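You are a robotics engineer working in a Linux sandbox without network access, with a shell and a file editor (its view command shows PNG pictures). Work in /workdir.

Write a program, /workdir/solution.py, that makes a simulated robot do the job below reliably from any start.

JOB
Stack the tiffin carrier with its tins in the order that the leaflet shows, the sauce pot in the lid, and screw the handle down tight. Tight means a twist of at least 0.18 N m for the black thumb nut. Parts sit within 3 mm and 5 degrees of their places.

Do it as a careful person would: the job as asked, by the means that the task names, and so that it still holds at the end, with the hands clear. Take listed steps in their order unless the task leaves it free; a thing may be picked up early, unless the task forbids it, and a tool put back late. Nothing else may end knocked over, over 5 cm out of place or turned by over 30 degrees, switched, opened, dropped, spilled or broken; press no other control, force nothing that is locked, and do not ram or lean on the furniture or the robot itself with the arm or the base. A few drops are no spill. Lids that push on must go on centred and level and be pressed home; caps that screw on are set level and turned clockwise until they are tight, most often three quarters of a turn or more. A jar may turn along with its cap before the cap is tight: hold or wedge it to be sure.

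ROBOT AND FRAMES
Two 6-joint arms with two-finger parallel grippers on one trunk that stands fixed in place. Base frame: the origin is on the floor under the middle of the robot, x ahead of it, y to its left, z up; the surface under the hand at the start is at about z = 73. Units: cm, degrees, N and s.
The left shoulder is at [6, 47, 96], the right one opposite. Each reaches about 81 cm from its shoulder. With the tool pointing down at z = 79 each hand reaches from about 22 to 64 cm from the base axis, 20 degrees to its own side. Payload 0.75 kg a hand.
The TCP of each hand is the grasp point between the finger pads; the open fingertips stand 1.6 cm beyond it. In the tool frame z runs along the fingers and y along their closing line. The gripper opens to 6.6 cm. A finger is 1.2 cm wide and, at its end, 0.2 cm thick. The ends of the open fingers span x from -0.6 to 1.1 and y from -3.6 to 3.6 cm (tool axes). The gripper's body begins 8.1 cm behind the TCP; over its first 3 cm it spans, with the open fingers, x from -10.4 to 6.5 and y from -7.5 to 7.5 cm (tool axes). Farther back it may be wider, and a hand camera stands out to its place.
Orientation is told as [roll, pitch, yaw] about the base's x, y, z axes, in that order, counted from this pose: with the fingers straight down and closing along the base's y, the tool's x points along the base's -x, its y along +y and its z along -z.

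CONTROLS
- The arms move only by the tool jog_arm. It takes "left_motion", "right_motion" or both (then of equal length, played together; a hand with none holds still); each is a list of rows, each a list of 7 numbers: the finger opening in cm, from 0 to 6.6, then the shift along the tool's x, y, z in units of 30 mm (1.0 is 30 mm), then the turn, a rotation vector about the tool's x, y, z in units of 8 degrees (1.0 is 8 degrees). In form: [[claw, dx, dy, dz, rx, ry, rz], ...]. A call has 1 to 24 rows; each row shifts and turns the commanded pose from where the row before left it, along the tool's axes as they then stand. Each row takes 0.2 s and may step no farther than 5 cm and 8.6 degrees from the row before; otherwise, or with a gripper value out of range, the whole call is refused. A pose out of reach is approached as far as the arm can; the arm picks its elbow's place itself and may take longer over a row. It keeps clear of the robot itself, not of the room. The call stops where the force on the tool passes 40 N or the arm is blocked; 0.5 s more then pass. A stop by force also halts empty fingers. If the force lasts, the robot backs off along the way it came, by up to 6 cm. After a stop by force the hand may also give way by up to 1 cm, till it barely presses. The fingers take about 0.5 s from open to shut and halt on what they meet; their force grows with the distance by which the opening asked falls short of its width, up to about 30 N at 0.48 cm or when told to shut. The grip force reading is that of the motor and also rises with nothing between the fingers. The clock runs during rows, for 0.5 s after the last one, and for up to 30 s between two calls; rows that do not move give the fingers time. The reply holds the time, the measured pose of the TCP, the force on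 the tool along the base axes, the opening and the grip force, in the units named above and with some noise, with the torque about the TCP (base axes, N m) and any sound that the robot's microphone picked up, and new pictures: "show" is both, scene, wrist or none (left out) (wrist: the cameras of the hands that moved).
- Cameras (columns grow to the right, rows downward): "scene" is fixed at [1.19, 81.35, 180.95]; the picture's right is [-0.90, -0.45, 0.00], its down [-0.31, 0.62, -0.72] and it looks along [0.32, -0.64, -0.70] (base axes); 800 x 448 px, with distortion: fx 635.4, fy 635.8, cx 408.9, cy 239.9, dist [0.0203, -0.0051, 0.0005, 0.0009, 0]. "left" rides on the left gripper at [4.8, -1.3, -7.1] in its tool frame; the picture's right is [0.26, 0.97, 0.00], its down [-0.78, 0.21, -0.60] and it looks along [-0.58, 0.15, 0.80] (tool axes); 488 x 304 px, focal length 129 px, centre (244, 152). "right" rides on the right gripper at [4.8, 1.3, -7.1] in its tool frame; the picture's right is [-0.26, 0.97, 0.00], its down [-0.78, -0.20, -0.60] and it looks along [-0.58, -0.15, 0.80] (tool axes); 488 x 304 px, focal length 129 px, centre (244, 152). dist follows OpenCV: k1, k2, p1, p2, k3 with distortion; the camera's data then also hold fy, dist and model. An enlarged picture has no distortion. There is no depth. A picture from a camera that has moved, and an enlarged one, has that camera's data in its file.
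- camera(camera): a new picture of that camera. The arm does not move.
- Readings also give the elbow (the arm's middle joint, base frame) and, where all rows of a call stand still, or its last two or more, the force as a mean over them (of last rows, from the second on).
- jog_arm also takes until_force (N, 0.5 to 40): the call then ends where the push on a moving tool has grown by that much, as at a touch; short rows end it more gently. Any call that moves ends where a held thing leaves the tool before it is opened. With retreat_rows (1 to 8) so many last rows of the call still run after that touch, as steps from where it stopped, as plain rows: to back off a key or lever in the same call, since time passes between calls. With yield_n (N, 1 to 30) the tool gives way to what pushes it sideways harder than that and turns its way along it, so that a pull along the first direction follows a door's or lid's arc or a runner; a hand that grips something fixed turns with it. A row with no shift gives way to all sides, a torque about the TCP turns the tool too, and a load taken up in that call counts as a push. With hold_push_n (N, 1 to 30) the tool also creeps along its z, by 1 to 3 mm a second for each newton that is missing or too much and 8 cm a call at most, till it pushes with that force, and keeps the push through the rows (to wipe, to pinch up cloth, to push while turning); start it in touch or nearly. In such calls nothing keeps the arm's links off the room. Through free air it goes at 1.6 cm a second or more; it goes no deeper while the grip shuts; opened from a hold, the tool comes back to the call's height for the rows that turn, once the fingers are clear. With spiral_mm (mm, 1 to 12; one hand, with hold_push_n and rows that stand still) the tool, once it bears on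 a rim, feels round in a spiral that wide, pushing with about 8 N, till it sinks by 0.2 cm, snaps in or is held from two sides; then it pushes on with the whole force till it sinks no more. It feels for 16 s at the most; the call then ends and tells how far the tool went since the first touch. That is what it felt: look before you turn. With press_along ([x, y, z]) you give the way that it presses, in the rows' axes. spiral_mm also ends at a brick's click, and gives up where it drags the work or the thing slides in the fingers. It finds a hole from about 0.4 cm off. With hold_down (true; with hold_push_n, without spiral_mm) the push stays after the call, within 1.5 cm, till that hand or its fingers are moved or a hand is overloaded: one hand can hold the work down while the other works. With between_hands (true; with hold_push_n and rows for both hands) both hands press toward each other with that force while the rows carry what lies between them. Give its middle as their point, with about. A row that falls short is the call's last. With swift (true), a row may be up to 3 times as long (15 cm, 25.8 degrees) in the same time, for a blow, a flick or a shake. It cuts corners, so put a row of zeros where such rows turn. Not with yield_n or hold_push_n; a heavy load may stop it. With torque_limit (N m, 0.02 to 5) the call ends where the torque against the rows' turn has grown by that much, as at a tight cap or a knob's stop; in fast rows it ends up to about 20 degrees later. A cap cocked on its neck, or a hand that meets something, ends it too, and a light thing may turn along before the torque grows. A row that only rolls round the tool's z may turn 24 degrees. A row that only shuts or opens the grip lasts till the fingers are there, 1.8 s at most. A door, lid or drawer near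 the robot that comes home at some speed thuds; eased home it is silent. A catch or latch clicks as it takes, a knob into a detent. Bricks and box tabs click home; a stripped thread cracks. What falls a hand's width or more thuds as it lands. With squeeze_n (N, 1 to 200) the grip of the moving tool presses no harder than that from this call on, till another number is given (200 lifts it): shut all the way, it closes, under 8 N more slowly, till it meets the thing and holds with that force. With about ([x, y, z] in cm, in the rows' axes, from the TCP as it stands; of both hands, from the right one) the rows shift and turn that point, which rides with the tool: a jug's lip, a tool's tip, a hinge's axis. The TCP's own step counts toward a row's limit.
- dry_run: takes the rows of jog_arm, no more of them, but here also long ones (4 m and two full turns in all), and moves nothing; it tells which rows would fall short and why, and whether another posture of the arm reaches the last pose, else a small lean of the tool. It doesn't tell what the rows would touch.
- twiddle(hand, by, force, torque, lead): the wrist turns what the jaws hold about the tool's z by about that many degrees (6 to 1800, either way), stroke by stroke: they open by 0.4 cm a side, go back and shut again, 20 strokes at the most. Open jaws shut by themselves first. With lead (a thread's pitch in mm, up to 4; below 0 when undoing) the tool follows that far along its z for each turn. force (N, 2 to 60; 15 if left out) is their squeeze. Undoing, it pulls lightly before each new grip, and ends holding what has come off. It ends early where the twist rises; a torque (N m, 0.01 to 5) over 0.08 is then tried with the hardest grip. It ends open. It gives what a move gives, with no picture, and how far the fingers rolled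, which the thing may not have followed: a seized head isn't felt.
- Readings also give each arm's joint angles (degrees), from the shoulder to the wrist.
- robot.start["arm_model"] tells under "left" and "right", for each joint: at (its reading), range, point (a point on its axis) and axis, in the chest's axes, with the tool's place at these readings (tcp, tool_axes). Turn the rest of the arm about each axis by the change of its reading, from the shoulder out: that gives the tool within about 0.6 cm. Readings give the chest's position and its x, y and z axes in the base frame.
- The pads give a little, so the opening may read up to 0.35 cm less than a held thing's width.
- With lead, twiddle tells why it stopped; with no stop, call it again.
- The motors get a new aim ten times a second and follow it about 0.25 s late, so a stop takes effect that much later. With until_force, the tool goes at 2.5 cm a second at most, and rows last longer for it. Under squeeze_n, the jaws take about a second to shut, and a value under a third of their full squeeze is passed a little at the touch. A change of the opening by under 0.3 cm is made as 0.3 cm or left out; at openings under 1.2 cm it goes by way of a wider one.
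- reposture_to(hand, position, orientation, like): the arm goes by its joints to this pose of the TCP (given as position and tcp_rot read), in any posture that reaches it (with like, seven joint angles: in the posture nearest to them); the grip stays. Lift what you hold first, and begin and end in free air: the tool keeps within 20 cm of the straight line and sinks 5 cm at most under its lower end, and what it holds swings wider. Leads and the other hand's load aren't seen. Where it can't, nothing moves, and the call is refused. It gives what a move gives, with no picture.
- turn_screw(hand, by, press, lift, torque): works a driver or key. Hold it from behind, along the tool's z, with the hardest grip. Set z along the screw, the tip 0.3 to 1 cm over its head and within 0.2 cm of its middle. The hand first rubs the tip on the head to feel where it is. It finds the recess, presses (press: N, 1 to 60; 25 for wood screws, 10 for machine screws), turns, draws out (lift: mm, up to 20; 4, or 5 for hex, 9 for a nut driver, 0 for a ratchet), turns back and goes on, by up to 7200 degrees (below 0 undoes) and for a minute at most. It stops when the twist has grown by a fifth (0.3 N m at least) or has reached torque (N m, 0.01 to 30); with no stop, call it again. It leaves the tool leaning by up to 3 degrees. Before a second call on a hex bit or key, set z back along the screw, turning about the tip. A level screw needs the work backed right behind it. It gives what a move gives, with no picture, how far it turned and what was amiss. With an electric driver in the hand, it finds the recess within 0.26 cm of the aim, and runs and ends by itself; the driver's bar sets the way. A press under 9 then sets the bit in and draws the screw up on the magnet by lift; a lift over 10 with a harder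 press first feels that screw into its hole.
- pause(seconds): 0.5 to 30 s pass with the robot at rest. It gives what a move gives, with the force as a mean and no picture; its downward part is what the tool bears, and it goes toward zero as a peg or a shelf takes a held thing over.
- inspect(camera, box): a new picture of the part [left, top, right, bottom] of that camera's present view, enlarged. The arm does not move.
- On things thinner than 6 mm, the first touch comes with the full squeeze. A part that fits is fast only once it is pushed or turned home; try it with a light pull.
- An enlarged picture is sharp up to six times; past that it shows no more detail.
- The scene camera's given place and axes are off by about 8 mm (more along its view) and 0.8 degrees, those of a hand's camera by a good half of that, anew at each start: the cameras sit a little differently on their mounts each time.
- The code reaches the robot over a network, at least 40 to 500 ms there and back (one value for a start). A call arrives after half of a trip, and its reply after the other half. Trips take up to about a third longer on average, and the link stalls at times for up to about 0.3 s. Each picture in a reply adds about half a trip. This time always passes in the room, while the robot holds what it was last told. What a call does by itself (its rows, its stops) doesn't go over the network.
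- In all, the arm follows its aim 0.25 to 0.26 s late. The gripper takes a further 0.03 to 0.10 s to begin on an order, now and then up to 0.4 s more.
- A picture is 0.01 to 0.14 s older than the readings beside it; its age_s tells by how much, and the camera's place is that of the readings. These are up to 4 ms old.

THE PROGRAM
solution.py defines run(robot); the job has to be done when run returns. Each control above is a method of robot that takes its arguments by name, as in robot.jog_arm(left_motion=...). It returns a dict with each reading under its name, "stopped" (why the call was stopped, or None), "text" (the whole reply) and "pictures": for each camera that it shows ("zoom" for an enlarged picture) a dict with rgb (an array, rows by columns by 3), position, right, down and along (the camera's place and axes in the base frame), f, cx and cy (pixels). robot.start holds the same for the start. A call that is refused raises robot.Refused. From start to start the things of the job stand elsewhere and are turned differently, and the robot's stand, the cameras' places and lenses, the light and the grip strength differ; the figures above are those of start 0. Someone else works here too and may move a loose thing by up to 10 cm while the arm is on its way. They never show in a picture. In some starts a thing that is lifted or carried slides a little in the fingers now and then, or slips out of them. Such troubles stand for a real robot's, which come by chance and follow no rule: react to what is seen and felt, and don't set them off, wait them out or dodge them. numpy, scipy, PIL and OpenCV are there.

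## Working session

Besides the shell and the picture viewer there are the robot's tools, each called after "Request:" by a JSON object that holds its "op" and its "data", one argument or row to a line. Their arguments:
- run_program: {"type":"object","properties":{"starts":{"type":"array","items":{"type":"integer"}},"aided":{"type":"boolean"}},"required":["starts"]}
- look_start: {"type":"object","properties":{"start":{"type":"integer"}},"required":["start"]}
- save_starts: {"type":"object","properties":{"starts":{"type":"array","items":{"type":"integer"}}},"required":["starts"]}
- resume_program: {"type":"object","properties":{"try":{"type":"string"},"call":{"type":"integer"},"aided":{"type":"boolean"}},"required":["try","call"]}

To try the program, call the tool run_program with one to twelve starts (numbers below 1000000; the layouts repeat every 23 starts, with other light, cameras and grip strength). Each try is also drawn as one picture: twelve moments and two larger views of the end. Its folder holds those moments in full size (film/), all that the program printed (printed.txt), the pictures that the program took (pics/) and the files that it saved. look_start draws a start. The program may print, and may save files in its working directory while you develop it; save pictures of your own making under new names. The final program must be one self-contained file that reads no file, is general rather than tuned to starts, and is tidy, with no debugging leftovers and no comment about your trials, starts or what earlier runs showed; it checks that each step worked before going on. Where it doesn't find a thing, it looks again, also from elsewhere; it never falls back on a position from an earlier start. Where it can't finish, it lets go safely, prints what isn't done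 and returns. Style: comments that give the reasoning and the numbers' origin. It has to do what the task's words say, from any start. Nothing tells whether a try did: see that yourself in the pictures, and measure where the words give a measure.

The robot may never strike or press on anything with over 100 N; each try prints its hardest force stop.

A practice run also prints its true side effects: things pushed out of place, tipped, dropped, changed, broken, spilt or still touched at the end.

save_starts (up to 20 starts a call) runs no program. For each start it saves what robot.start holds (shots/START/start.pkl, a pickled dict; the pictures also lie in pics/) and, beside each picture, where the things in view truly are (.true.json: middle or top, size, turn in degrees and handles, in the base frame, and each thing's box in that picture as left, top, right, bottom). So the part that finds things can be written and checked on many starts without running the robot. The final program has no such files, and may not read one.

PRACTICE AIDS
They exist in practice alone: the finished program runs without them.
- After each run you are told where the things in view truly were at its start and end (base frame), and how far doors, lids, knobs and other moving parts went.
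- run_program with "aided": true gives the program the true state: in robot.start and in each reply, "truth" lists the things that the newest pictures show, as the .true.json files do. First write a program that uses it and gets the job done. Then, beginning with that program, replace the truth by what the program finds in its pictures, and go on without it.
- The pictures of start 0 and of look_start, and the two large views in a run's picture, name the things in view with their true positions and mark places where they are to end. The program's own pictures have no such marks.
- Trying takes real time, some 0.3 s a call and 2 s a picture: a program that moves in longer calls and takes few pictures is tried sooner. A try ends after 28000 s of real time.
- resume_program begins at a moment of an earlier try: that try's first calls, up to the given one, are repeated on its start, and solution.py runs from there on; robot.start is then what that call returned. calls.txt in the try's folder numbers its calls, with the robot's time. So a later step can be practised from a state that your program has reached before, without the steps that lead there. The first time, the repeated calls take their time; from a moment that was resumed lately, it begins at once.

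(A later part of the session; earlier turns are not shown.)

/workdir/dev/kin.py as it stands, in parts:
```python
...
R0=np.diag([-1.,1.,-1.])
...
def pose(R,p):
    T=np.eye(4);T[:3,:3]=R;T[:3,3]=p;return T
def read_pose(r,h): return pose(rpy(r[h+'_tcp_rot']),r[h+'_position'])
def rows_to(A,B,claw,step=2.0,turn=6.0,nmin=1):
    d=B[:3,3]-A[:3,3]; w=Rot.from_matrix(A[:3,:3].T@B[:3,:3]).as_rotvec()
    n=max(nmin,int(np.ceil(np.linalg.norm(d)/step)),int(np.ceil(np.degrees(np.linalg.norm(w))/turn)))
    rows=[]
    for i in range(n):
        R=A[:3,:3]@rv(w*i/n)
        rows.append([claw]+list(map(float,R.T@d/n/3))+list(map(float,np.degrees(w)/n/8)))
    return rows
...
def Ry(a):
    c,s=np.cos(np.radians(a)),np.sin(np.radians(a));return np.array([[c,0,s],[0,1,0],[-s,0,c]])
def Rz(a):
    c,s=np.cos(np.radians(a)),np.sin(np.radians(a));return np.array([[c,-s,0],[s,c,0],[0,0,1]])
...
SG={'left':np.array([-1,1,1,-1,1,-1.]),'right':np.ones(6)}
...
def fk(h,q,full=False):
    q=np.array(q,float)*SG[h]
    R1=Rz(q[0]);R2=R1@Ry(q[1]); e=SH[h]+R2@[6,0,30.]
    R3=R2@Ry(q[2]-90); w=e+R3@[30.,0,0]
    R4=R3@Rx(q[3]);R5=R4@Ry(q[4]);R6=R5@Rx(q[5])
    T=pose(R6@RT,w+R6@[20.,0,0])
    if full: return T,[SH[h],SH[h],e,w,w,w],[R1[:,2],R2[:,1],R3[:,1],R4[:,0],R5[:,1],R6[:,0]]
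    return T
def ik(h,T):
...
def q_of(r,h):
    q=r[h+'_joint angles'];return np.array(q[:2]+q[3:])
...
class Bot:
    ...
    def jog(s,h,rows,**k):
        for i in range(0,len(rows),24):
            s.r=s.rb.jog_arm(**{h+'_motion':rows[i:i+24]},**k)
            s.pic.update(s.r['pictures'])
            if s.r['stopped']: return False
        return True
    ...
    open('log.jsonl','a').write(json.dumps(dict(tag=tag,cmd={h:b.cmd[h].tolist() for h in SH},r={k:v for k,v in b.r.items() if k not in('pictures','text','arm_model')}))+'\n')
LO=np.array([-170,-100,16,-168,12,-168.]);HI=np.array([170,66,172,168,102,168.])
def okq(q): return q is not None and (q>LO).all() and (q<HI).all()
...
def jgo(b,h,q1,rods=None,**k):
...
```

```bash
cd /workdir; cut -c1-175 runs/008_start5/printed.txt | head -56; sed -n 1,40p runs/008_start5/calls.txt | cut -c1-200
```

```text
[41.17 12.7  88.49 -0.61 53.82  1.42]
still 3.6 mm [-1.4 -1.8 -0.9] deg [-0.66  0.23 -0.17] dq [ 0.13 -0.06  0.09 -0.54  0.58  0.43] [ 0.13  0.1   0.01 -0.59  0.58  0.38] [-3.1, -2.2, 0.0]
still 4.4 mm [-1.  -1.2 -1.2] deg [-0.66  0.23 -0.17] dq [ 0.15  0.09 -0.06 -0.55  0.59  0.46] [ 0.13  0.1  -0.09 -0.59  0.58  0.38] [-3.2, -3.1, -0.1]
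still 5.3 mm [-0.9 -1.1 -1.1] deg [-0.66  0.23 -0.17] dq [ 0.15  0.11 -0.11 -0.55  0.62  0.46] [ 0.13  0.1  -0.09 -0.49  0.58  0.38] [-3.4, -2.3, -0.1]
still 6.2 mm [-0.8 -1.1 -1.1] deg [-0.6   0.15 -0.17] dq [ 0.15  0.07 -0.02 -0.55  0.47  0.45] [ 0.13  0.1  -0.09 -0.49  0.58  0.38] [-2.2, -1.6, 0.2]
still 7.0 mm [-0.7 -1.  -1. ] deg [-0.6   0.15 -0.17] dq [ 0.15  0.09 -0.08 -0.55  0.5   0.46] [ 0.13  0.1  -0.09 -0.49  0.58  0.38] [-2.3, -1.8, 0.1]
still 7.9 mm [-0.7 -0.9 -1. ] deg [-0.6   0.15 -0.17] dq [ 0.16  0.1  -0.09 -0.56  0.5   0.47] [ 0.13  0.2  -0.09 -0.49  0.58  0.38] [-2.6, -2.1, -0.5]
still 8.7 mm [-0.6 -0.9 -1. ] deg [-0.6   0.15 -0.17] dq [ 0.15  0.12 -0.11 -0.55  0.51  0.46] [ 0.13  0.2  -0.19 -0.49  0.58  0.38] [-2.2, -1.1, 0.9]
still 9.6 mm [-0.6 -0.8 -0.9] deg [-0.6   0.15 -0.17] dq [ 0.16  0.13 -0.15 -0.56  0.53  0.47] [ 0.13  0.2  -0.19 -0.49  0.58  0.38] [-3.4, -2.0, 0.6]
pause 13.2 mm [-0.7 -0.6 -0.8] deg [-0.6   0.15 -0.17] dq [ 0.19  0.13 -0.18 -0.57  0.56  0.5 ] [ 0.13  0.2  -0.19 -0.49  0.48  0.38] [-1.3, -1.1, -0.4]
pause 16.9 mm [-0.5 -0.5 -0.7] deg [-0.47  0.13 -0.23] dq [ 0.15  0.12 -0.14 -0.49  0.44  0.51] [ 0.13  0.2  -0.19 -0.49  0.48  0.38] [-2.0, -1.2, 0.6]
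pause 20.5 mm [-0.4 -0.4 -0.8] deg [-0.47  0.13 -0.23] dq [ 0.15  0.15 -0.17 -0.49  0.43  0.52] [ 0.13  0.2  -0.29 -0.49  0.48  0.38] [-0.9, -1.2, -0.2]
pause 24.2 mm [-0.3 -0.3 -0.8] deg [-0.47  0.13 -0.23] dq [ 0.16  0.17 -0.2  -0.49  0.44  0.52] [ 0.13  0.3  -0.29 -0.49  0.48  0.38] [-1.2, 0.0, 0.5]
updown 26.4 mm [ 0.4 -0.1  1.2] deg [-0.34 -0.02 -0.13] dq [ 0.09  0.11 -0.45 -0.41  0.55  0.32] [ 0.13  0.3  -0.59 -0.49  0.58  0.28] [1.2, 2.3, 1.8]
updown 28.7 mm [0.8 0.2 2. ] deg [-0.27 -0.1  -0.13] dq [ 0.09  0.12 -0.59 -0.41  0.58  0.32] [ 0.13  0.3  -0.69 -0.49  0.58  0.28] [1.4, 1.7, 2.5]
updown 31.0 mm [0.5 0.  1.5] deg [-0.34 -0.16 -0.07] dq [ 0.12  0.08 -0.43 -0.5   0.46  0.31] [ 0.13  0.3  -0.59 -0.49  0.58  0.28] [1.9, 2.9, 1.8]
updown 33.2 mm [ 0.5 -0.1  1.7] deg [-0.34 -0.02 -0.03] dq [ 0.07  0.11 -0.54 -0.34  0.64  0.16] [ 0.13  0.3  -0.69 -0.49  0.58  0.28] [1.5, 2.2, 2.3]
updown 35.5 mm [0.7 0.  1.9] deg [-0.27 -0.1  -0.03] dq [ 0.06  0.09 -0.52 -0.34  0.54  0.16] [ 0.13  0.3  -0.69 -0.49  0.58  0.28] [1.7, 2.4, 1.8]
updown 37.7 mm [0.6 0.  1.6] deg [-0.27 -0.1  -0.03] dq [ 0.07  0.08 -0.46 -0.35  0.48  0.17] [ 0.13  0.3  -0.69 -0.39  0.58  0.28] [2.0, 2.1, 3.5]
updown 40.0 mm [0.8 0.1 2.2] deg [-0.27 -0.1  -0.13] dq [ 0.08  0.1  -0.61 -0.4   0.61  0.3 ] [ 0.13  0.3  -0.79 -0.39  0.58  0.28] [1.1, 1.8, 2.3]
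updown 42.2 mm [0.9 0.2 2.5] deg [-0.27 -0.1  -0.13] dq [ 0.08  0.12 -0.69 -0.4   0.67  0.3 ] [ 0.13  0.3  -0.79 -0.39  0.68  0.28] [1.6, 1.5, 2.1]
oneside 44.1 mm [ -2.   -0.4 -12.9] deg [-1.44  1.14 -0.06] dq [ 0.29  1.16  0.35 -0.54  0.3   0.51] [ 0.33  1.3   0.21 -0.59  0.38  0.48] [1.4, 2.1, -1.3]
oneside 46.0 mm [ -2.2  -0.8 -12.6] deg [-1.43  1.41  0.02] dq [ 0.17  1.18  0.22 -0.23  0.61  0.21] [ 0.23  1.3   0.11 -0.29  0.58  0.18] [-0.4, 0.9, -2.5]
oneside 47.8 mm [ -2.2  -0.8 -14.8] deg [-1.56  1.43  0.08] dq [ 0.2   1.32  0.41 -0.32  0.37  0.2 ] [ 0.23  1.4   0.31 -0.39  0.38  0.18] [1.0, 0.8, -2.7]
oneside 49.7 mm [ -2.6  -0.6 -14.7] deg [-1.49  1.49  0.02] dq [ 0.23  1.29  0.44 -0.26  0.38  0.28] [ 0.23  1.4   0.31 -0.29  0.48  0.28] [0.6, 0.0, -2.8]
oneside 51.6 mm [ -2.7  -1.4 -13.9] deg [-1.44  1.14 -0.06] dq [ 0.25  0.98  0.81 -0.53  0.02  0.47] [ 0.23  1.1   0.61 -0.49  0.08  0.48] [1.5, 1.5, -1.1]
oneside 53.4 mm [ -1.9  -1.6 -13.3] deg [-1.49  1.49 -0.08] dq [ 0.08  1.2   0.29 -0.23  0.61  0.22] [ 0.03  1.4   0.11 -0.19  0.68  0.08] [0.2, -0.1, -1.7]
oneside 55.3 mm [ -2.7  -1.1 -14.5] deg [-1.56  1.43  0.18] dq [ 0.2   1.2   0.52 -0.27  0.38  0.08] [ 0.23  1.4   0.41 -0.29  0.48 -0.02] [0.1, 1.3, -2.5]
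oneside 57.1 mm [ -3.3  -0.5 -13.8] deg [-1.5   1.35  0.08] dq [ 0.33  1.11  0.55 -0.38  0.35  0.36] [ 0.33  1.2   0.41 -0.29  0.38  0.28] [0.3, 0.4, -3.3]
otherside 59.0 mm [ 2.6 -0.5  4.5] deg [-0.03 -0.81  0.24] dq [-0.1  -0.18 -0.45 -0.44  0.03 -0.29] [-0.07 -0.1  -0.59 -0.49  0.08 -0.22] [0.9, 1.2, 2.1]
otherside 60.8 mm [ 2.1 -1.5  3.9] deg [-0.1  -1.    0.16] dq [-0.06 -0.4   0.02 -0.71 -0.31 -0.08] [-0.07 -0.3  -0.09 -0.79 -0.22 -0.02] [0.8, 0.4, 1.4]
otherside 62.7 mm [ 2.4 -1.1  5.6] deg [-0.03 -0.81  0.04] dq [-0.1  -0.32 -0.46 -0.54  0.19 -0.05] [-0.17 -0.1  -0.59 -0.49  0.28 -0.12] [0.8, 0.2, 1.1]
otherside 64.5 mm [ 0.9 -2.2  2.1] deg [-0.29 -0.5   0.05] dq [-0.08 -0.33  0.11 -0.55  0.02 -0.02] [-0.07 -0.2   0.01 -0.59 -0.02 -0.02] [-1.6, -1.8, -1.0]
otherside 66.4 mm [ 2.9 -0.4  5.2] deg [-0.1  -0.87  0.1 ] dq [-0.05 -0.14 -0.63 -0.64  0.18 -0.03] [-0.07  0.   -0.79 -0.59  0.18 -0.22] [0.3, 0.3, 1.3]
otherside 68.2 mm [ 3.  -1.4  3.9] deg [-0.23 -0.98  0.32] dq [-0.12 -0.21 -0.28 -0.69 -0.1  -0.34] [-0.17 -0.1  -0.39 -0.69 -0.02 -0.42] [1.0, 0.6, 2.5]
dither2 73.7 mm [-17.   -1.1 -24.3] deg [-2.05  5.03 -1.25] dq [0.86 1.31 1.54 1.05 2.28 2.03] [0.83 1.4  1.51 1.11 2.28 1.88] [0.0, -0.3, 0.3]
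dither2 79.2 mm [-35.9  -1.8 -44.3] deg [-2.91  9.89 -3.01] dq [1.61 1.97 3.69 3.07 3.59 4.18] [1.63 2.1  3.61 3.01 3.58 4.18] [1.2, 0.7, -0.1]
dither2 84.6 mm [-57.3  -1.  -63.7] deg [-4.3  14.54 -4.04] dq [2.78 2.84 5.68 4.94 4.97 5.93] [2.73 3.   5.51 5.01 5.08 5.78] [1.9, 2.8, 0.2]
dither2 90.0 mm [-79.1   0.  -76.9] deg [-5.06 19.56 -5.54] dq [3.71 3.4  7.23 7.69 6.83 7.68] [3.73 3.5  7.11 7.71 6.88 7.68] [-0.8, 0.6, 0.2]
dither2 95.5 mm [-101.4   -0.4  -91.1] deg [-6.34 24.29 -6.85] dq [ 4.74  4.08  9.06 10.12  8.36  9.28] [ 4.73  4.2   9.01 10.11  8.28  9.18] [2.6, 2.7, -0.9]
dither2 101.0 mm [-126.4    1.1 -102.9] deg [-7.29 28.92 -8.53] dq [ 6.18  4.5  11.13 12.84  9.44 11.47] [ 6.13  4.7  11.01 12.91  9.48 11.38] [-0.6, 0.3, -1.3]
dither2 106.4 mm [-152.1    1.4 -113.7] deg [-8.78 33.9  -9.99] dq [ 7.55  5.19 12.91 15.78 11.07 13.25] [ 7.53  5.3  12.91 15.81 10.98 13.18] [0.8, 0.9, -0.1]
dither2 111.9 mm [-177.8    3.5 -120.1] deg [ -9.66  38.78 -11.24] dq [ 8.95  5.59 14.59 19.31 12.49 14.65] [ 8.93  5.7  14.61 19.31 12.48 14.58] [-1.5, 0.2, -1.2]
dither1 117.4 mm [-204.8    6.1 -121.9] deg [-10.96  43.34 -12.83] dq [10.81  5.65 15.98 22.44 14.33 17.04] [10.83  5.8  15.91 22.51 14.28 16.98] [0.0, -1.5, -0.5]
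dither1 122.8 mm [-232.5    9.9 -121.3] deg [-12.11  48.02 -13.96] dq [12.77  5.69 17.22 26.09 16.16 18.95] [12.73  5.8  17.11 26.11 16.18 18.88] [-0.2, -0.1, -1.0]
dither1 128.3 mm [-259.8   14.1 -118.1] deg [-13.25  53.01 -15.37] dq [14.68  5.75 18.23 30.12 18.19 21.06] [14.73  5.8  18.21 30.21 18.18 20.98] [0.4, 1.1, 0.2]
dither1 133.8 mm [-286.8   20.6 -112.6] deg [-14.2   57.74 -16.71] dq [16.87  5.8  18.9  34.31 19.95 23.38] [16.83  5.8  18.91 34.41 19.88 23.28] [-0.1, -1.9, -0.4]
dither1 139.2 mm [-312.9   26.  -105.3] deg [-15.44  62.37 -18.35] dq [19.02  5.73 19.54 38.43 21.75 26.06] [19.03  5.9  19.41 38.51 21.78 25.98] [-2.0, -1.4, -1.0]
dither1 144.7 mm [-337.9   32.6  -96.2] deg [-16.54  67.21 -19.77] dq [21.11  5.8  19.88 42.95 23.54 28.48] [21.13  5.9  19.81 43.01 23.48 28.38] [-2.2, -2.8, 0.2]
dither1 150.2 mm [-362.5   40.7  -84. ] deg [-17.68  71.95 -20.88] dq [23.38  5.84 19.73 47.54 25.43 31.09] [23.33  5.9  19.71 47.61 25.38 30.98] [-0.8, -1.2, 0.5]
dither1 155.6 mm [-384.8   49.3  -70.9] deg [-18.56  76.74 -22.46] dq [25.43  5.86 19.57 52.37 26.9  33.9 ] [25.43  6.   19.41 52.41 26.98 33.88] [-0.7, -0.5, 0.4]
integ 156.5 mm [-384.8   49.3  -70.9] deg [-18.56  76.74 -22.46] dq [25.43  5.86 19.57 52.37 26.9  33.9 ] [25.43  6.   19.41 52.41 26.98 33.88] [-0.1, -0.9, 0.6]
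integ 157.4 mm [-357.8   22.2  -80.8] deg [-22.19  72.02 -18.62] dq [22.13  5.92 19.53 44.72 30.28 29.84] [22.13  6.   19.41 44.71 30.28 29.78] [1.0, 2.0, -2.6]
integ 158.2 mm [-342.3  -11.1  -74.8] deg [-25.84  68.76 -10.78] dq [19.73  3.71 20.73 38.26 35.1  22.89] [19.73  3.8  20.61 38.31 35.08 22.88] [2.1, 5.1, -1.7]
integ 159.1 mm [-339.7  -34.2  -65.7] deg [-27.49  67.09  -2.85] dq [18.95  1.06 22.46 34.84 38.12 16.  ] [19.03  1.1  22.41 34.91 38.18 15.98] [2.9, 4.7, -1.7]
integ 159.9 mm [-338.1  -42.   -55.2] deg [-26.46  64.91   5.29] dq [19.01 -1.3  22.65 32.98 39.45  9.41] [19.03 -1.1  22.51 33.01 39.48  9.38] [2.5, 3.2, -2.3]
1 2.7 s jog_arm
2 3.6 s jog_arm
3 4.4 s jog_arm
4 5.3 s jog_arm
5 6.2 s jog_arm
6 7.0 s jog_arm
7 7.9 s jog_arm
8 8.7 s jog_arm
9 9.6 s jog_arm
10 13.2 s pause
11 16.9 s pause
12 20.5 s pause
13 24.2 s pause
14 26.4 s jog_arm
15 28.7 s jog_arm
16 31.0 s jog_arm
17 33.2 s jog_arm
18 35.5 s jog_arm
19 37.7 s jog_arm
20 40.0 s jog_arm
21 42.2 s jog_arm
22 44.1 s jog_arm
23 46.0 s jog_arm
24 47.8 s jog_arm
25 49.7 s jog_arm
26 51.6 s jog_arm
27 53.4 s jog_arm
28 55.3 s jog_arm
29 57.1 s jog_arm
30 59.0 s jog_arm
31 60.8 s jog_arm
32 62.7 s jog_arm
33 64.5 s jog_arm
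34 66.4 s jog_arm
35 68.2 s jog_arm
36 73.7 s jog_arm
37 79.2 s jog_arm
38 84.6 s jog_arm
39 90.0 s jog_arm
40 95.5 s jog_arm
```

```bash
cd /workdir; cat dev/kin.py > solution.py; cat >> solution.py <<'E'
def run(robot):
    b=Bot(robot);h='right';rng=np.random.default_rng(1)
    np.set_printoptions(precision=2,suppress=True,linewidth=200)
    def seq(Q,**k):
        Ts=[b.cmd[h]]+[fk(h,x) for x in Q]
        b.jog(h,sum([rows_to(a,c,b.claw[h],4.9,8.5) for a,c in zip(Ts,Ts[1:])],[]),**k);b.cmd[h]=Ts[-1]
    def errs(T,H):
        M=read_pose(b.r,h)@np.linalg.inv(T);return (H@M[:3,:3].T+M[:3,3]-H)*10
    for trial in range(8):
        h='right' if trial<5 else 'left'
        if trial==5: h='right';jgo(b,h,np.array([0,0,90,0,90,0.]));h='left'
        s=1 if h=='right' else -1
        p=np.array([44,-5*s,100])+rng.uniform(-3,3,3)*[1,1,.3]+(0 if s==1 else np.array([-4,0,0]))
        T=pose(Rz(s*rng.uniform(35,80))@Ry(-rng.uniform(30,45))@R0,p);q=ik(h,T);print('target',h,q)
        if q is None: continue
        H=p+np.array([[4,4,0],[4,-10.8,0]])
        jgo(b,h,q);c=q.copy()
        U=T.copy();U[2,3]+=1.5;B=ik(h,U)-q;print(B);B[3:]=0;B[0]=0
        for j in(1,2): B[j]=np.sign(B[j])*max(abs(B[j]),1.0)
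        W=np.array([.5,0,0,0,0,0])
        for it in range(7):
            seq([c+B+W]*3+[c+B*t+W*w for t,w in ((1,.5),(.8,0),(.6,0),(.4,0),(.2,0),(0,0),(0,0))])
            e=errs(T,H);qa=ik(h,read_pose(b.r,h));print(it,e[0],e[1],'q-c',qa-c)
            M=read_pose(b.r,h);w=np.degrees(Rot.from_matrix(T[:3,:3]@M[:3,:3].T).as_rotvec())
            _,P,A=fk(h,qa,True);A=np.array(A)*SG[h][:,None];m=H.mean(0);J=np.array([np.cross(a,m-x) for a,x in zip(A,P)]).T*np.pi/180
            d=np.zeros(6);em=-e.mean(0)/10
            if abs(w[2])>.35 or np.hypot(w[0],w[1])>1.2: d=np.linalg.solve(np.r_[J,A.T],np.r_[em,w]);print('  wrist',w,d)
            else: d[:3]=np.linalg.solve(J[:,:3],em)
            c+=d*(1 if it<2 else .6)
        c-=d*.6
        Dn=T.copy();Dn[2,3]-=1.;V=np.zeros(6);V[:3]=np.linalg.solve(J[:,:3],[0,0,-1])
        for k in range(1,5):
            seq([c+V*k*.2]);e=errs(T,H);print(' down',e[0],e[1])
E
```

```text
(no output)
```

Request:
{"op": "run_program", "data": {
  "starts": [5],
  "aided": true
}}

```text
start 5: the program ran to its end; ended at 4 s after 1 calls; force stops 0; side effects: none; picture: runs/009_start5/film.png
truly, at the start (base frame, cm): green enamel tin middle [38.0, -26.8, 75.6], turned -90.0 degrees; red enamel tin middle [53.5, 14.2, 75.6], turned -90.0 degrees; white enamel tin middle [53.5, -26.8, 75.6], turned -90.0 degrees; yellow enamel tin middle [32.9, 17.9, 75.6], turned 98.0 degrees; carrier lid middle [51.8, 36.0, 74.6], turned -157.0 degrees; orange sauce pot middle [37.8, 34.1, 75.1], turned -163.0 degrees; carrier handle middle [51.4, -48.8, 76.4], turned -21.0 degrees; black thumb nut middle [37.8, -45.9, 74.8], turned 65.0 degrees; black thumb nut middle [32.9, -45.1, 74.8], turned -177.0 degrees;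 carrier frame middle [47.5, -6.3, 83.0], turned -90.0 degrees; blue prep board middle [44.5, -6.3, 73.4], turned -90.0 degrees; tiffin leaflet middle [74.8, -8.6, 86.3], turned -91.0 degrees
truly, at the end (base frame, cm): green enamel tin middle [38.0, -26.8, 75.6], turned -90.0 degrees; red enamel tin middle [53.5, 14.2, 75.6], turned -90.0 degrees; white enamel tin middle [53.5, -26.8, 75.6], turned -90.0 degrees; yellow enamel tin middle [32.9, 17.9, 75.6], turned 98.0 degrees; carrier lid middle [51.8, 36.0, 74.6], turned -157.0 degrees; orange sauce pot middle [37.8, 34.1, 75.1], turned -163.0 degrees; carrier handle middle [51.4, -48.8, 76.4], turned -21.0 degrees; black thumb nut middle [37.8, -45.9, 74.8], turned 65.0 degrees; black thumb nut middle [32.9, -45.1, 74.8], turned -177.0 degrees; carrier frame middle [47.5, -6.3, 83.0], turned -90.0 degrees; blue prep board middle [44.5, -6.3, 73.4], turned -90.0 degrees; tiffin leaflet middle [74.8, -8.6, 86.3], turned -91.0 degrees
target right [ 43.3   27.66  69.97  23.12  54.94 -43.16]
OFF 2.513825170376477 [15.45  0.47 91.2  -0.01 89.06 15.35] [ 43.3   27.66  69.97  23.12  54.94 -43.16] time: 3.6
left_position: [35.79, 0.36, 95.28]
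left_tcp_rot: [1.5, 0.8, 0.6]
left_ft_force: [-0.1, 4.6, -4.8]
left_ft_torque: [-0.23, -0.06, -0.01]
left_finger_gap: 6.59
left_grip_force: 0.1
left_joint angles: [57.5, 47.5, 0.0, 36.0, -0.1, 98.2, 58.1]
left_elbow: [20.09, 24.97, 111.91]
right_position: [45.68, -4.18, 99.79]
right_tcp_rot: [-1.1, -34.2, 76.8]
right_ft_force: [-3.8, -12.3, 5.8]
right_ft_torque: [0.02, 0.72, 0.68]
right_finger_gap: 6.59
right_grip_force: 0.0
right_joint angles: [41.0, 27.1, 0.0, 70.0, 22.2, 55.6, -43.6]
right_elbow: [20.31, -34.6, 120.0]
right joints allow a turn about the tool's z of: [0.0, -10.0]
chest position: [-0.01, 0.0, 96.0]
chest axes: [[1.0, 0.0, 0.0], [0.0, 1.0, 0.0], [0.0, 0.0, 1.0]]
```

```bash
cd /workdir; cut -c1-175 runs/009_start5/printed.txt
```

```text
target right [ 43.3   27.66  69.97  23.12  54.94 -43.16]
OFF 2.513825170376477 [15.45  0.47 91.2  -0.01 89.06 15.35] [ 43.3   27.66  69.97  23.12  54.94 -43.16] time: 3.6
left_position: [35.79, 0.36, 95.28]
left_tcp_rot: [1.5, 0.8, 0.6]
left_ft_force: [-0.1, 4.6, -4.8]
left_ft_torque: [-0.23, -0.06, -0.01]
left_finger_gap: 6.59
left_grip_force: 0.1
left_joint angles: [57.5, 47.5, 0.0, 36.0, -0.1, 98.2, 58.1]
left_elbow: [20.09, 24.97, 111.91]
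right_position: [45.68, -4.18, 99.79]
right_tcp_rot: [-1.1, -34.2, 76.8]
right_ft_force: [-3.8, -12.3, 5.8]
right_ft_torque: [0.02, 0.72, 0.68]
right_finger_gap: 6.59
right_grip_force: 0.0
right_joint angles: [41.0, 27.1, 0.0, 70.0, 22.2, 55.6, -43.6]
right_elbow: [20.31, -34.6, 120.0]
right joints allow a turn about the tool's z of: [0.0, -10.0]
chest position: [-0.01, 0.0, 96.0]
chest axes: [[1.0, 0.0, 0.0], [0.0, 1.0, 0.0], [0.0, 0.0, 1.0]]
```

```bash
cd /workdir; sed -i "s/    np.set_printoptions(precision=2,suppress=True,linewidth=200)/&\n    jgo(b,'left',np.array([0,0,90,0,90,0.]))/" solution.py; sed -i 's/HI=np.array(\[170,66,172,168,102,168.\])/HI=np.array([170,66,172,168,120,168.])/' dev/kin.py solution.py
```

```text
(no output)
```

Request:
{"op": "run_program", "data": {
  "starts": [5],
  "aided": true
}}

```text
start 5: the program ran to its end; ended at 203 s after 98 calls; force stops 0; side effects: none; picture: runs/010_start5/film.png
truly, at the start (base frame, cm): green enamel tin middle [38.0, -26.8, 75.6], turned -90.0 degrees; red enamel tin middle [53.5, 14.2, 75.6], turned -90.0 degrees; white enamel tin middle [53.5, -26.8, 75.6], turned -90.0 degrees; yellow enamel tin middle [32.9, 17.9, 75.6], turned 98.0 degrees; carrier lid middle [51.8, 36.0, 74.6], turned -157.0 degrees; orange sauce pot middle [37.8, 34.1, 75.1], turned -163.0 degrees; carrier handle middle [51.4, -48.8, 76.4], turned -21.0 degrees; black thumb nut middle [37.8, -45.9, 74.8], turned 65.0 degrees; black thumb nut middle [32.9, -45.1, 74.8], turned -177.0 degrees; carrier frame middle [47.5, -6.3, 83.0], turned -90.0 degrees; blue prep board middle [44.5, -6.3, 73.4], turned -90.0 degrees; tiffin leaflet middle [74.8, -8.6, 86.3], turned -91.0 degrees
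truly, at the end (base frame, cm): green enamel tin middle [38.0, -26.8, 75.6], turned -90.0 degrees; red enamel tin middle [53.5, 14.2, 75.6], turned -90.0 degrees; white enamel tin middle [53.5, -26.8, 75.6], turned -90.0 degrees; yellow enamel tin middle [32.9, 17.9, 75.6], turned 98.0 degrees; carrier lid middle [51.8, 36.0, 74.6], turned -157.0 degrees; orange sauce pot middle [37.8, 34.1, 75.1], turned -163.0 degrees; carrier handle middle [51.4, -48.8, 76.4], turned -21.0 degrees; black thumb nut middle [37.8, -45.9, 74.8], turned 65.0 degrees; black thumb nut middle [32.9, -45.1, 74.8], turned -177.0 degrees; carrier frame middle [47.5, -6.3, 83.0], turned -90.0 degrees; blue prep board middle [44.5, -6.3, 73.4], turned -90.0 degrees; tiffin leaflet middle [74.8, -8.6, 86.3], turned -91.0 degrees
.93  0.31  0.14 -0.39  0.02]
1 [0.77 0.07 0.01] [0.56 0.07 0.51] q-c [ 0.05 -0.87  0.08  0.67 -0.15 -0.64]
2 [-0.24 -0.22 -0.62] [-0.79 -0.22 -0.26] q-c [ 0.12 -0.88  0.21  0.5  -0.29 -0.52]
3 [-0.58 -0.28 -1.16] [-0.97 -0.28 -0.53] q-c [ 0.16 -0.88  0.32  0.56 -0.39 -0.42]
4 [ 0.08 -0.24  0.44] [ 0.2  -0.24  1.25] q-c [ 0.2  -0.88  0.11  0.34 -0.17 -0.11]
5 [-0.16 -0.4   0.74] [ 0.48 -0.4   1.55] q-c [ 0.31 -0.87 -0.03 -0.07 -0.03  0.45]
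6 [-0.8  -0.06 -1.09] [-0.75 -0.06 -0.59] q-c [ 0.3  -0.91  0.27  0.08 -0.31  0.14]
 down [-1.05 -0.11 -3.27] [-1.18 -0.11 -2.98]
 down [-0.95 -0.11 -4.07] [-1.08 -0.11 -3.78]
 down [-1.24  0.78 -7.27] [-1.79  0.79 -8.46]
 down [-1.38  1.22 -9.18] [ -1.42   1.23 -10.72]
target left [ 47.46  17.73  85.81  21.41  41.49 -34.16]
[ 0.   -0.62 -2.   -1.01  2.45  1.38]
0 [-1.85 -1.26  8.41] [-2.27 -1.25 10.4 ] q-c [ 0.2  -0.82 -0.05  0.15 -0.05 -0.01]
1 [-1.42 -0.49 -0.59] [-1.95 -0.49  0.19] q-c [ 0.22 -0.95  0.24  0.72 -0.14 -0.55]
2 [ 0.67  1.21 -1.34] [ 0.9   1.21 -1.01] q-c [ 0.18 -0.97  0.43  0.37 -0.3  -0.38]
3 [-0.33 -0.39 -1.02] [-0.1  -0.39 -0.21] q-c [ 0.31 -0.95  0.51  0.38 -0.55 -0.23]
4 [-0.21 -0.11 -1.19] [-0.41 -0.1  -0.31] q-c [ 0.23 -0.92  0.53  0.68 -0.44 -0.62]
5 [ 0.45 -0.27  0.07] [ 0.77 -0.26  1.19] q-c [ 0.24 -0.88  0.31  0.52 -0.39 -0.3 ]
6 [-1.08  0.16 -2.55] [-1.02  0.17 -1.91] q-c [ 0.34 -0.91  0.76  0.54 -0.67 -0.43]
 down [-1.24  0.22 -3.53] [-1.34  0.22 -3.31]
 down [-0.93  1.31 -4.23] [-0.32  1.31 -4.12]
 down [-0.86  0.94 -5.85] [-0.51  0.94 -6.22]
 down [-0.49  0.47 -6.99] [-0.4   0.47 -7.12]
target left [49.75 24.16 72.94  3.85 52.16 -7.45]
[ 0.   -0.32 -2.36 -0.13  2.68  0.22]
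0 [-3.84 -0.97  6.63] [-4.2  -0.95  9.14] q-c [ 0.3  -1.17  0.89  0.23 -0.77  0.1 ]
1 [0.67 0.01 1.02] [1.74 0.03 2.81] q-c [ 0.24 -1.2   0.68  0.18 -0.77  0.29]
  wrist [ 0.69  0.17 -0.41] [ 0.09  0.25 -0.36 -0.18  0.77 -0.29]
2 [-0.68  0.27 -0.96] [-0.89  0.27 -1.33] q-c [ 0.25 -1.18  0.75  0.29 -0.6   0.19]
3 [ 0.05 -0.56 -0.54] [-0.28 -0.56 -0.87] q-c [ 0.34 -1.11  0.75  0.03 -0.81  0.25]
4 [-0.95 -0.57 -1.37] [-1.28 -0.57 -1.87] q-c [ 0.41 -1.03  0.76  0.16 -0.66  0.28]
5 [ 0.65 -0.36 -0.02] [ 0.32 -0.36 -0.56] q-c [ 0.37 -0.9   0.48  0.04 -0.52  0.19]
6 [-0.16  0.64 -2.25] [ 0.28  0.65 -2.97] q-c [ 0.36 -0.86  0.8   0.02 -0.68  0.53]
 down [-0.16  0.74 -2.45] [ 0.28  0.75 -3.17]
 down [ 0.08  0.61 -4.52] [ 0.38  0.61 -5.32]
 down [-0.02  0.51 -5.5 ] [ 0.28  0.51 -6.52]
 down [ 0.08  0.41 -7.65] [ 0.38  0.42 -9.3 ]
```

```bash
cd /workdir; cut -c1-135 runs/010_start5/printed.txt
```

```text
target right [ 43.3   27.66  69.97  23.12  54.94 -43.16]
[ 0.   -0.37 -2.28 -0.69  2.44  1.23]
0 [0.89 0.07 3.12] [0.88 0.07 3.46] q-c [ 0.14 -0.2  -0.18 -0.7  -0.14  0.21]
1 [-0.43  1.09  0.18] [0.38 1.1  1.2 ] q-c [ 0.19 -0.08 -0.5  -0.67  0.07  0.05]
2 [-0.47 -0.67 -2.38] [-0.25 -0.66 -0.49] q-c [ 0.2  -0.01 -0.45 -0.84  0.22  0.34]
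3 [-0.8  -0.44 -2.54] [-0.47 -0.43 -0.6 ] q-c [ 0.24 -0.03 -0.24 -0.89  0.11  0.32]
4 [0.35 0.31 0.67] [0.86 0.32 1.77] q-c [ 0.21 -0.1  -0.37 -0.82 -0.03  0.11]
5 [ 0.58 -0.42  0.  ] [ 0.61 -0.41  1.27] q-c [ 0.15 -0.09 -0.42 -0.84  0.03  0.31]
6 [-0.12 -0.02 -1.2 ] [-0.09 -0.01  0.07] q-c [ 0.2  -0.13 -0.19 -0.83 -0.22  0.3 ]
 down [-1.1  -0.74 -4.44] [-0.77 -0.73 -2.5 ]
 down [-1.44 -0.6  -4.78] [-0.96 -0.59 -2.89]
 down [-1.88 -0.66 -6.01] [-1.26 -0.65 -3.91]
 down [ -1.36  -2.2  -13.52] [-1.91 -2.15 -9.43]
target right [ 47.36  24.95  71.91   7.75  53.56 -15.34]
[ 0.   -0.31 -2.38 -0.25  2.67  0.44]
0 [-0.61 -0.15 -2.41] [-0.57 -0.14 -0.93] q-c [ 0.27  0.05  0.26 -0.86 -0.17  0.4 ]
1 [1.05 1.28 3.13] [1.21 1.28 3.6 ] q-c [ 0.3   0.06 -0.26 -0.96 -0.1   0.36]
2 [-0.31 -1.26 -4.08] [-0.66 -1.25 -2.27] q-c [ 0.28  0.05  0.29 -1.03 -0.41  0.53]
3 [-1.05  0.29 -1.87] [-0.5   0.3  -0.39] q-c [ 0.34  0.07  0.23 -0.92 -0.29  0.23]
4 [0.12 0.52 0.72] [0.41 0.52 1.75] q-c [ 0.32  0.11 -0.13 -0.91 -0.09  0.29]
5 [-1.24 -0.82 -3.34] [-1.09 -0.81 -1.53] q-c [ 0.41 -0.05  0.64 -1.12 -0.55  0.42]
6 [ 0.63 -0.29  0.02] [ 0.14 -0.29  1.05] q-c [ 0.34  0.03  0.22 -1.07 -0.29  0.62]
 down [ 0.56 -0.53 -0.66] [-0.06 -0.52  0.49]
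 down [ 0.3  -1.46 -3.34] [-0.06 -1.44 -1.3 ]
 down [ 0.3  -1.46 -3.74] [-0.06 -1.44 -1.7 ]
 down [ 0.29 -0.76 -5.78] [-0.06 -0.74 -3.74]
target right [ 41.43  24.75  74.    20.44  52.02 -37.5 ]
[ 0.   -0.41 -2.23 -0.68  2.48  1.13]
0 [-0.6  0.6 -4.4] [-0.28  0.61 -3.06] q-c [ 0.29  0.15  0.47 -0.68 -0.65  0.07]
1 [ 0.65 -0.45 -1.12] [ 0.78 -0.45 -0.31] q-c [ 0.22  0.22  0.5  -0.68 -0.73 -0.06]
2 [-0.86  1.16  1.55] [0.05 1.16 1.88] q-c [ 0.27  0.2   0.24 -0.52 -0.52 -0.21]
  wrist [ 0.12  0.83 -0.35] [-0.28  0.25 -0.26  0.52  0.52  0.2 ]
3 [ 1.15 -0.85  3.45] [ 0.18 -0.85  3.57] q-c [ 0.27 -0.06  0.18 -1.04 -0.59  0.48]
  wrist [0.05 0.59 0.38] [-0.11  0.35 -0.03  0.73  0.27 -0.61]
4 [-0.45 -0.95  2.38] [-0.69 -0.95  2.4 ] q-c [ 0.25 -0.28  0.34 -0.97 -0.45  0.43]
5 [-0.72  0.02  2.71] [-0.33  0.02  2.55] q-c [ 0.26 -0.45  0.36 -0.85 -0.47  0.15]
6 [-0.79 -0.41  1.68] [-0.51 -0.41  1.7 ] q-c [ 0.26 -0.61  0.5  -0.83 -0.47  0.17]
 down [-1.17  0.07  0.31] [-0.6   0.07  0.18]
 down [-1.84 -0.27 -1.79] [-1.01 -0.26 -1.92]
 down [-1.59 -1.63 -8.99] [-1.69 -1.61 -7.12]
 down [-1.76 -1.05 -8.8 ] [-1.6  -1.04 -7.17]
target right [47.15 16.8  85.85 -2.43 43.48  4.25]
[ 0.   -0.58 -2.07  0.11  2.64 -0.16]
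0 [-0.81  0.06 -1.1 ] [-0.82  0.06  0.01] q-c [ 0.34 -0.06  0.34 -1.1  -0.29  0.72]
1 [-0.62  0.76  1.1 ] [-0.6   0.76  1.54] q-c [ 0.38 -0.16  0.25 -0.88 -0.21  0.62]
2 [ 0.69 -0.25  1.9 ] [ 0.31 -0.25  2.13] q-c [ 0.36 -0.36  0.3  -1.03 -0.41  0.72]
3 [ 0.26 -0.41  0.9 ] [ 0.36 -0.41  1.98] q-c [ 0.34 -0.36  0.15 -1.05 -0.09  0.48]
4 [ 0.16 -1.21 -0.1 ] [-0.48 -1.21  0.86] q-c [ 0.29 -0.48  0.33 -1.07 -0.14  0.82]
5 [0.06 0.69 2.3 ] [0.53 0.69 3.16] q-c [ 0.36 -0.58  0.13 -1.12 -0.14  0.45]
6 [-0.3  -0.45 -0.4 ] [ 0.02 -0.44  0.98] q-c [ 0.36 -0.66  0.43 -1.26 -0.34  0.55]
 down [-1.   -0.95 -2.6 ] [-0.67 -0.94 -0.85]
 down [-0.5  -0.25 -4.7 ] [-0.17 -0.24 -2.95]
 down [-1.31 -1.36 -9.29] [-0.58 -1.32 -5.93]
 down [ -1.08  -1.39 -13.08] [-0.82 -1.34 -9.31]
target right [ 36.15  21.53  82.84  40.2   47.67 -63.28]
[ 0.   -0.67 -1.89 -1.43  1.98  2.17]
0 [-1.1   0.65  4.41] [-0.1   0.65  4.94] q-c [ 0.24 -0.47 -0.03 -0.68 -0.16 -0.11]
  wrist [ 0.2   0.98 -0.39] [-0.25  0.48  0.02  0.68  0.17  0.11]
1 [ 1.28 -0.33  1.71] [ 0.91 -0.32  1.11] q-c [ 0.16 -0.56 -0.01 -0.52 -0.4  -0.29]
2 [-0.58  0.03 -1.11] [-0.74  0.03 -1.34] q-c [ 0.2  -0.54  0.15 -0.43 -0.43 -0.29]
3 [ 0.14 -1.79 -3.11] [-0.85 -1.79 -2.72] q-c [ 0.09 -0.49  0.34 -0.66 -0.35  0.13]
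  wrist [ 0.15 -0.39  0.38] [ 0.09  0.01 -0.45 -0.02  0.19 -0.23]
4 [-0.    1.45  1.31] [0.66 1.46 0.71] q-c [ 0.18 -0.41 -0.01 -0.4  -0.33 -0.4 ]
5 [-0.68  0.23 -1.87] [ 0.27  0.23 -2.06] q-c [ 0.12 -0.29  0.2  -0.19 -0.3  -0.76]
  wrist [-0.07  0.01 -0.37] [ 0.07 -0.13 -0.21 -0.48  0.02  0.8 ]
6 [-0.54 -0.91 -3.52] [-0.85 -0.91 -2.8 ] q-c [ 0.16 -0.27  0.47 -0.49 -0.41 -0.32]
 down [-0.51 -0.94 -3.62] [-0.57 -0.94 -2.9 ]
 down [-0.22 -1.23 -4.74] [-0.61 -1.23 -3.8 ]
 down [-0.11 -1.25 -6.64] [-0.91 -1.24 -6.03]
 down [-0.11 -1.35 -7.9 ] [-0.91 -1.34 -6.78]
target left [ 52.32  12.95  96.61 -15.6   27.21  21.18]
[ 0.   -0.88 -1.75  1.25  2.54 -1.43]
0 [-2.23 -0.83  7.12] [-2.82 -0.81  9.44] q-c [ 0.19 -0.93  0.31  0.14 -0.39  0.02]
1 [0.77 0.07 0.01] [0.56 0.07 0.51] q-c [ 0.05 -0.87  0.08  0.67 -0.15 -0.64]
2 [-0.24 -0.22 -0.62] [-0.79 -0.22 -0.26] q-c [ 0.12 -0.88  0.21  0.5  -0.29 -0.52]
3 [-0.58 -0.28 -1.16] [-0.97 -0.28 -0.53] q-c [ 0.16 -0.88  0.32  0.56 -0.39 -0.42]
4 [ 0.08 -0.24  0.44] [ 0.2  -0.24  1.25] q-c [ 0.2  -0.88  0.11  0.34 -0.17 -0.11]
5 [-0.16 -0.4   0.74] [ 0.48 -0.4   1.55] q-c [ 0.31 -0.87 -0.03 -0.07 -0.03  0.45]
6 [-0.8  -0.06 -1.09] [-0.75 -0.06 -0.59] q-c [ 0.3  -0.91  0.27  0.08 -0.31  0.14]
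 down [-1.05 -0.11 -3.27] [-1.18 -0.11 -2.98]
 down [-0.95 -0.11 -4.07] [-1.08 -0.11 -3.78]
 down [-1.24  0.78 -7.27] [-1.79  0.79 -8.46]
 down [-1.38  1.22 -9.18] [ -1.42   1.23 -10.72]
target left [ 47.46  17.73  85.81  21.41  41.49 -34.16]
[ 0.   -0.62 -2.   -1.01  2.45  1.38]
0 [-1.85 -1.26  8.41] [-2.27 -1.25 10.4 ] q-c [ 0.2  -0.82 -0.05  0.15 -0.05 -0.01]
1 [-1.42 -0.49 -0.59] [-1.95 -0.49  0.19] q-c [ 0.22 -0.95  0.24  0.72 -0.14 -0.55]
2 [ 0.67  1.21 -1.34] [ 0.9   1.21 -1.01] q-c [ 0.18 -0.97  0.43  0.37 -0.3  -0.38]
3 [-0.33 -0.39 -1.02] [-0.1  -0.39 -0.21] q-c [ 0.31 -0.95  0.51  0.38 -0.55 -0.23]
4 [-0.21 -0.11 -1.19] [-0.41 -0.1  -0.31] q-c [ 0.23 -0.92  0.53  0.68 -0.44 -0.62]
5 [ 0.45 -0.27  0.07] [ 0.77 -0.26  1.19] q-c [ 0.24 -0.88  0.31  0.52 -0.39 -0.3 ]
6 [-1.08  0.16 -2.55] [-1.02  0.17 -1.91] q-c [ 0.34 -0.91  0.76  0.54 -0.67 -0.43]
 down [-1.24  0.22 -3.53] [-1.34  0.22 -3.31]
 down [-0.93  1.31 -4.23] [-0.32  1.31 -4.12]
 down [-0.86  0.94 -5.85] [-0.51  0.94 -6.22]
 down [-0.49  0.47 -6.99] [-0.4   0.47 -7.12]
target left [49.75 24.16 72.94  3.85 52.16 -7.45]
[ 0.   -0.32 -2.36 -0.13  2.68  0.22]
0 [-3.84 -0.97  6.63] [-4.2  -0.95  9.14] q-c [ 0.3  -1.17  0.89  0.23 -0.77  0.1 ]
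1 [0.67 0.01 1.02] [1.74 0.03 2.81] q-c [ 0.24 -1.2   0.68  0.18 -0.77  0.29]
  wrist [ 0.69  0.17 -0.41] [ 0.09  0.25 -0.36 -0.18  0.77 -0.29]
2 [-0.68  0.27 -0.96] [-0.89  0.27 -1.33] q-c [ 0.25 -1.18  0.75  0.29 -0.6   0.19]
3 [ 0.05 -0.56 -0.54] [-0.28 -0.56 -0.87] q-c [ 0.34 -1.11  0.75  0.03 -0.81  0.25]
4 [-0.95 -0.57 -1.37] [-1.28 -0.57 -1.87] q-c [ 0.41 -1.03  0.76  0.16 -0.66  0.28]
5 [ 0.65 -0.36 -0.02] [ 0.32 -0.36 -0.56] q-c [ 0.37 -0.9   0.48  0.04 -0.52  0.19]
6 [-0.16  0.64 -2.25] [ 0.28  0.65 -2.97] q-c [ 0.36 -0.86  0.8   0.02 -0.68  0.53]
 down [-0.16  0.74 -2.45] [ 0.28  0.75 -3.17]
 down [ 0.08  0.61 -4.52] [ 0.38  0.61 -5.32]
 down [-0.02  0.51 -5.5 ] [ 0.28  0.51 -6.52]
 down [ 0.08  0.41 -7.65] [ 0.38  0.42 -9.3 ]
```

```bash
cd /workdir; cat dev/kin.py > solution.py; cat >> solution.py <<'E'
def run(robot):
    b=Bot(robot);h='right';rng=np.random.default_rng(1)
    np.set_printoptions(precision=2,suppress=True,linewidth=200)
    jgo(b,'left',np.array([0,0,90,0,90,0.]))
    def seq(Ts,**k):
        Ts=[b.cmd[h]]+Ts
        b.jog(h,sum([rows_to(a,c,b.claw[h],4.9,8.5) for a,c in zip(Ts,Ts[1:])],[]),**k);b.cmd[h]=Ts[-1]
    T=pose(Rz(44)@Ry(-35)@R0,[44,-5,100]);q=ik(h,T);jgo(b,h,q);F=Rz(q[0])
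    def at(d): M=T.copy();M[:3,3]+=F@np.array(d,float);return M
    def now(): return F.T@(read_pose(b.r,h)[:3,3]-T[:3,3])*10
    def rep(tag,f,n=8,**k):
        o=[];Q=[]
        for i in range(n): seq(f(i),**k);o.append(now());Q.append(q_of(b.r,h)-q)
        o=np.array(o);print(tag,'\n',o.T,'\n  sd',o[1:].std(0),'q sd',np.array(Q)[1:].std(0))
    rep('vert5',lambda i:[at([0,0,1.5])]*3+[at([0,0,z]) for z in (1.2,.9,.6,.3,0,0)])
    rep('vert15',lambda i:[at([0,0,1.5])]*3+[at([0,0,z]) for z in np.linspace(1.4,0,15)]+[T])
    rep('vert1',lambda i:[at([0,0,1.5])]*3+[T]*3)
    rep('bias',lambda i:[at([0,.6,1.5])]*3+[at([0,y,z]) for y,z in ((.3,1.5),(0,1.2),(0,.9),(0,.6),(0,.3),(0,0),(0,0))])
    rep('ramp y',lambda i:[at([0,.05*i,1.5])]*3+[at([0,.05*i,z]) for z in (1.2,.9,.6,.3,0,0)],12)
    rep('ramp -y',lambda i:[at([0,.55-.05*i,1.5])]*3+[at([0,.55-.05*i,z]) for z in (1.2,.9,.6,.3,0,0)],12)
    rep('ramp x',lambda i:[at([.05*i,0,1.5])]*3+[at([.05*i,0,z]) for z in (1.2,.9,.6,.3,0,0)],12)
    rep('ramp -x',lambda i:[at([.55-.05*i,0,1.5])]*3+[at([.55-.05*i,0,z]) for z in (1.2,.9,.6,.3,0,0)],12)
    rep('steps y',lambda i:[at([0,.03*i,0])],24)
    rep('steps z',lambda i:[at([0,.69,-.05*i])],24)
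    rep('steps x',lambda i:[at([-.03*i,.69,-1.15])],24)
E
```

```text
(no output)
```

Request:
{"op": "run_program", "data": {
  "starts": [5],
  "aided": true
}}

```text
start 5: the program ran to its end; ended at 280 s after 154 calls; force stops 0; side effects: none; picture: runs/011_start5/film.png
truly, at the start (base frame, cm): green enamel tin middle [38.0, -26.8, 75.6], turned -90.0 degrees; red enamel tin middle [53.5, 14.2, 75.6], turned -90.0 degrees; white enamel tin middle [53.5, -26.8, 75.6], turned -90.0 degrees; yellow enamel tin middle [32.9, 17.9, 75.6], turned 98.0 degrees; carrier lid middle [51.8, 36.0, 74.6], turned -157.0 degrees; orange sauce pot middle [37.8, 34.1, 75.1], turned -163.0 degrees; carrier handle middle [51.4, -48.8, 76.4], turned -21.0 degrees; black thumb nut middle [37.8, -45.9, 74.8], turned 65.0 degrees; black thumb nut middle [32.9, -45.1, 74.8], turned -177.0 degrees; carrier frame middle [47.5, -6.3, 83.0], turned -90.0 degrees; blue prep board middle [44.5, -6.3, 73.4], turned -90.0 degrees; tiffin leaflet middle [74.8, -8.6, 86.3], turned -91.0 degrees
truly, at the end (base frame, cm): green enamel tin middle [38.0, -26.8, 75.6], turned -90.0 degrees; red enamel tin middle [53.5, 14.2, 75.6], turned -90.0 degrees; white enamel tin middle [53.5, -26.8, 75.6], turned -90.0 degrees; yellow enamel tin middle [32.9, 17.9, 75.6], turned 98.0 degrees; carrier lid middle [51.8, 36.0, 74.6], turned -157.0 degrees; orange sauce pot middle [37.8, 34.1, 75.1], turned -163.0 degrees; carrier handle middle [51.4, -48.8, 76.4], turned -21.0 degrees; black thumb nut middle [37.8, -45.9, 74.8], turned 65.0 degrees; black thumb nut middle [32.9, -45.1, 74.8], turned -177.0 degrees; carrier frame middle [47.5, -6.3, 83.0], turned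 -90.0 degrees; blue prep board middle [44.5, -6.3, 73.4], turned -90.0 degrees; tiffin leaflet middle [74.8, -8.6, 86.3], turned -91.0 degrees
3.4   3.9   4.53]
 [ 3.7   3.79  4.03  4.02  4.01  3.15  3.11  2.69  2.2   2.04  1.01  0.9 ]
 [ 0.4   1.    0.    0.    0.   -0.3  -0.1  -0.1  -0.6  -0.8  -0.5   0.3 ]] 
  sd [0.63 1.1  0.46] q sd [0.14 0.13 0.14 0.14 0.07 0.26]
ramp x 
 [[ 3.8   4.43  4.96  5.53  6.24  6.93  8.63  8.55  9.04 10.25 10.87 11.36]
 [ 0.67  0.55 -0.05  0.05  0.01 -0.18 -0.3  -0.36 -0.47 -0.33 -0.59 -0.69]
 [-1.8  -1.4  -0.9  -1.4  -1.1  -1.1  -1.3  -1.8  -1.2  -2.8  -0.9  -1.1 ]] 
  sd [2.31 0.33 0.52] q sd [0.06 0.46 0.69 0.05 0.21 0.08]
ramp -x 
 [[11.44 11.15 10.94 10.86 10.93 10.86 10.65  9.88  9.52  9.16  8.96  8.88]
 [-0.63 -0.75 -0.66 -0.73 -0.8  -0.87 -0.79 -0.66 -0.71 -0.76 -0.67 -0.74]
 [-1.8  -2.3  -3.4  -4.3  -4.2  -4.2  -5.1  -6.4  -7.   -7.4  -8.   -8.  ]] 
  sd [0.85 0.06 1.88] q sd [0.   0.05 0.33 0.   0.17 0.03]
steps y 
 [[ 8.81  8.74  8.6   8.73  8.65  8.59  8.6   8.53  8.53  8.54  8.54  8.48  8.48  8.41  8.34  8.28  8.28  8.28  8.44  8.44  8.52  8.52  8.49  8.49]
 [-0.66 -0.73 -0.72 -0.87 -0.94 -0.86 -0.72 -0.64 -0.64 -0.5   0.56  0.64  0.64  0.71  0.79  1.92  1.92  1.92  3.26  3.26  3.33  3.33  3.97  3.97]
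 [-8.2  -8.3  -8.5  -8.7  -8.8  -8.9  -9.   -9.1  -9.2  -9.4  -9.5  -9.6  -9.7  -9.8  -9.9  -9.6  -9.6  -9.6  -9.7  -9.7  -9.7  -9.7  -9.9  -9.9 ]] 
  sd [0.12 1.73 0.46] q sd [0.21 0.   0.08 0.22 0.04 0.35]
steps z 
 [[  8.49   8.49   8.49   8.84   8.78   9.06   9.     9.15   9.     9.08   9.08   8.8    8.87   8.8    9.02   8.88   8.96   8.95   9.16   8.88   9.1    8.96   9.39   9.25]
 [  3.97   3.97   3.97   4.01   4.09   4.07   4.14   4.28   4.29   4.35   4.35   4.37   4.44   4.37   4.57   4.58   4.64   4.5    4.56   4.58   4.63   4.64   4.76   4.76]
 [ -9.9   -9.9   -9.9   -9.8   -9.9   -9.9  -10.   -10.   -10.2  -10.3  -11.3  -11.9  -12.   -12.2  -12.6  -12.9  -13.   -13.3  -13.8  -13.8  -14.   -14.3  -14.9  -15.2 ]] 
  sd [0.21 0.25 1.81] q sd [0.02 0.05 0.36 0.05 0.54 0.05]
steps x 
 [[  9.25   8.68   8.68   7.75   7.61   7.54   7.1    6.89   6.82   6.14   6.06   5.99   5.85   5.35   5.28   5.14   5.14   4.72   4.57   3.81   3.67   3.31   2.6    2.46]
 [  4.76   4.66   4.66   4.65   4.66   4.6    4.48   4.43   4.5    4.83   4.77   4.84   4.85   4.67   4.75   4.76   4.76   4.79   4.8    5.06   5.07   5.02   4.93   4.94]
 [-15.4  -16.9  -17.2  -18.5  -18.7  -18.9  -19.9  -20.3  -20.4  -21.8  -22.   -22.1  -22.2  -23.2  -23.3  -23.4  -23.5  -24.4  -24.5  -25.4  -25.4  -25.8  -26.8  -26.8 ]] 
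  sd [1.75 0.17 2.9 ] q sd [0.03 0.07 0.53 0.05 0.19 0.06]
```

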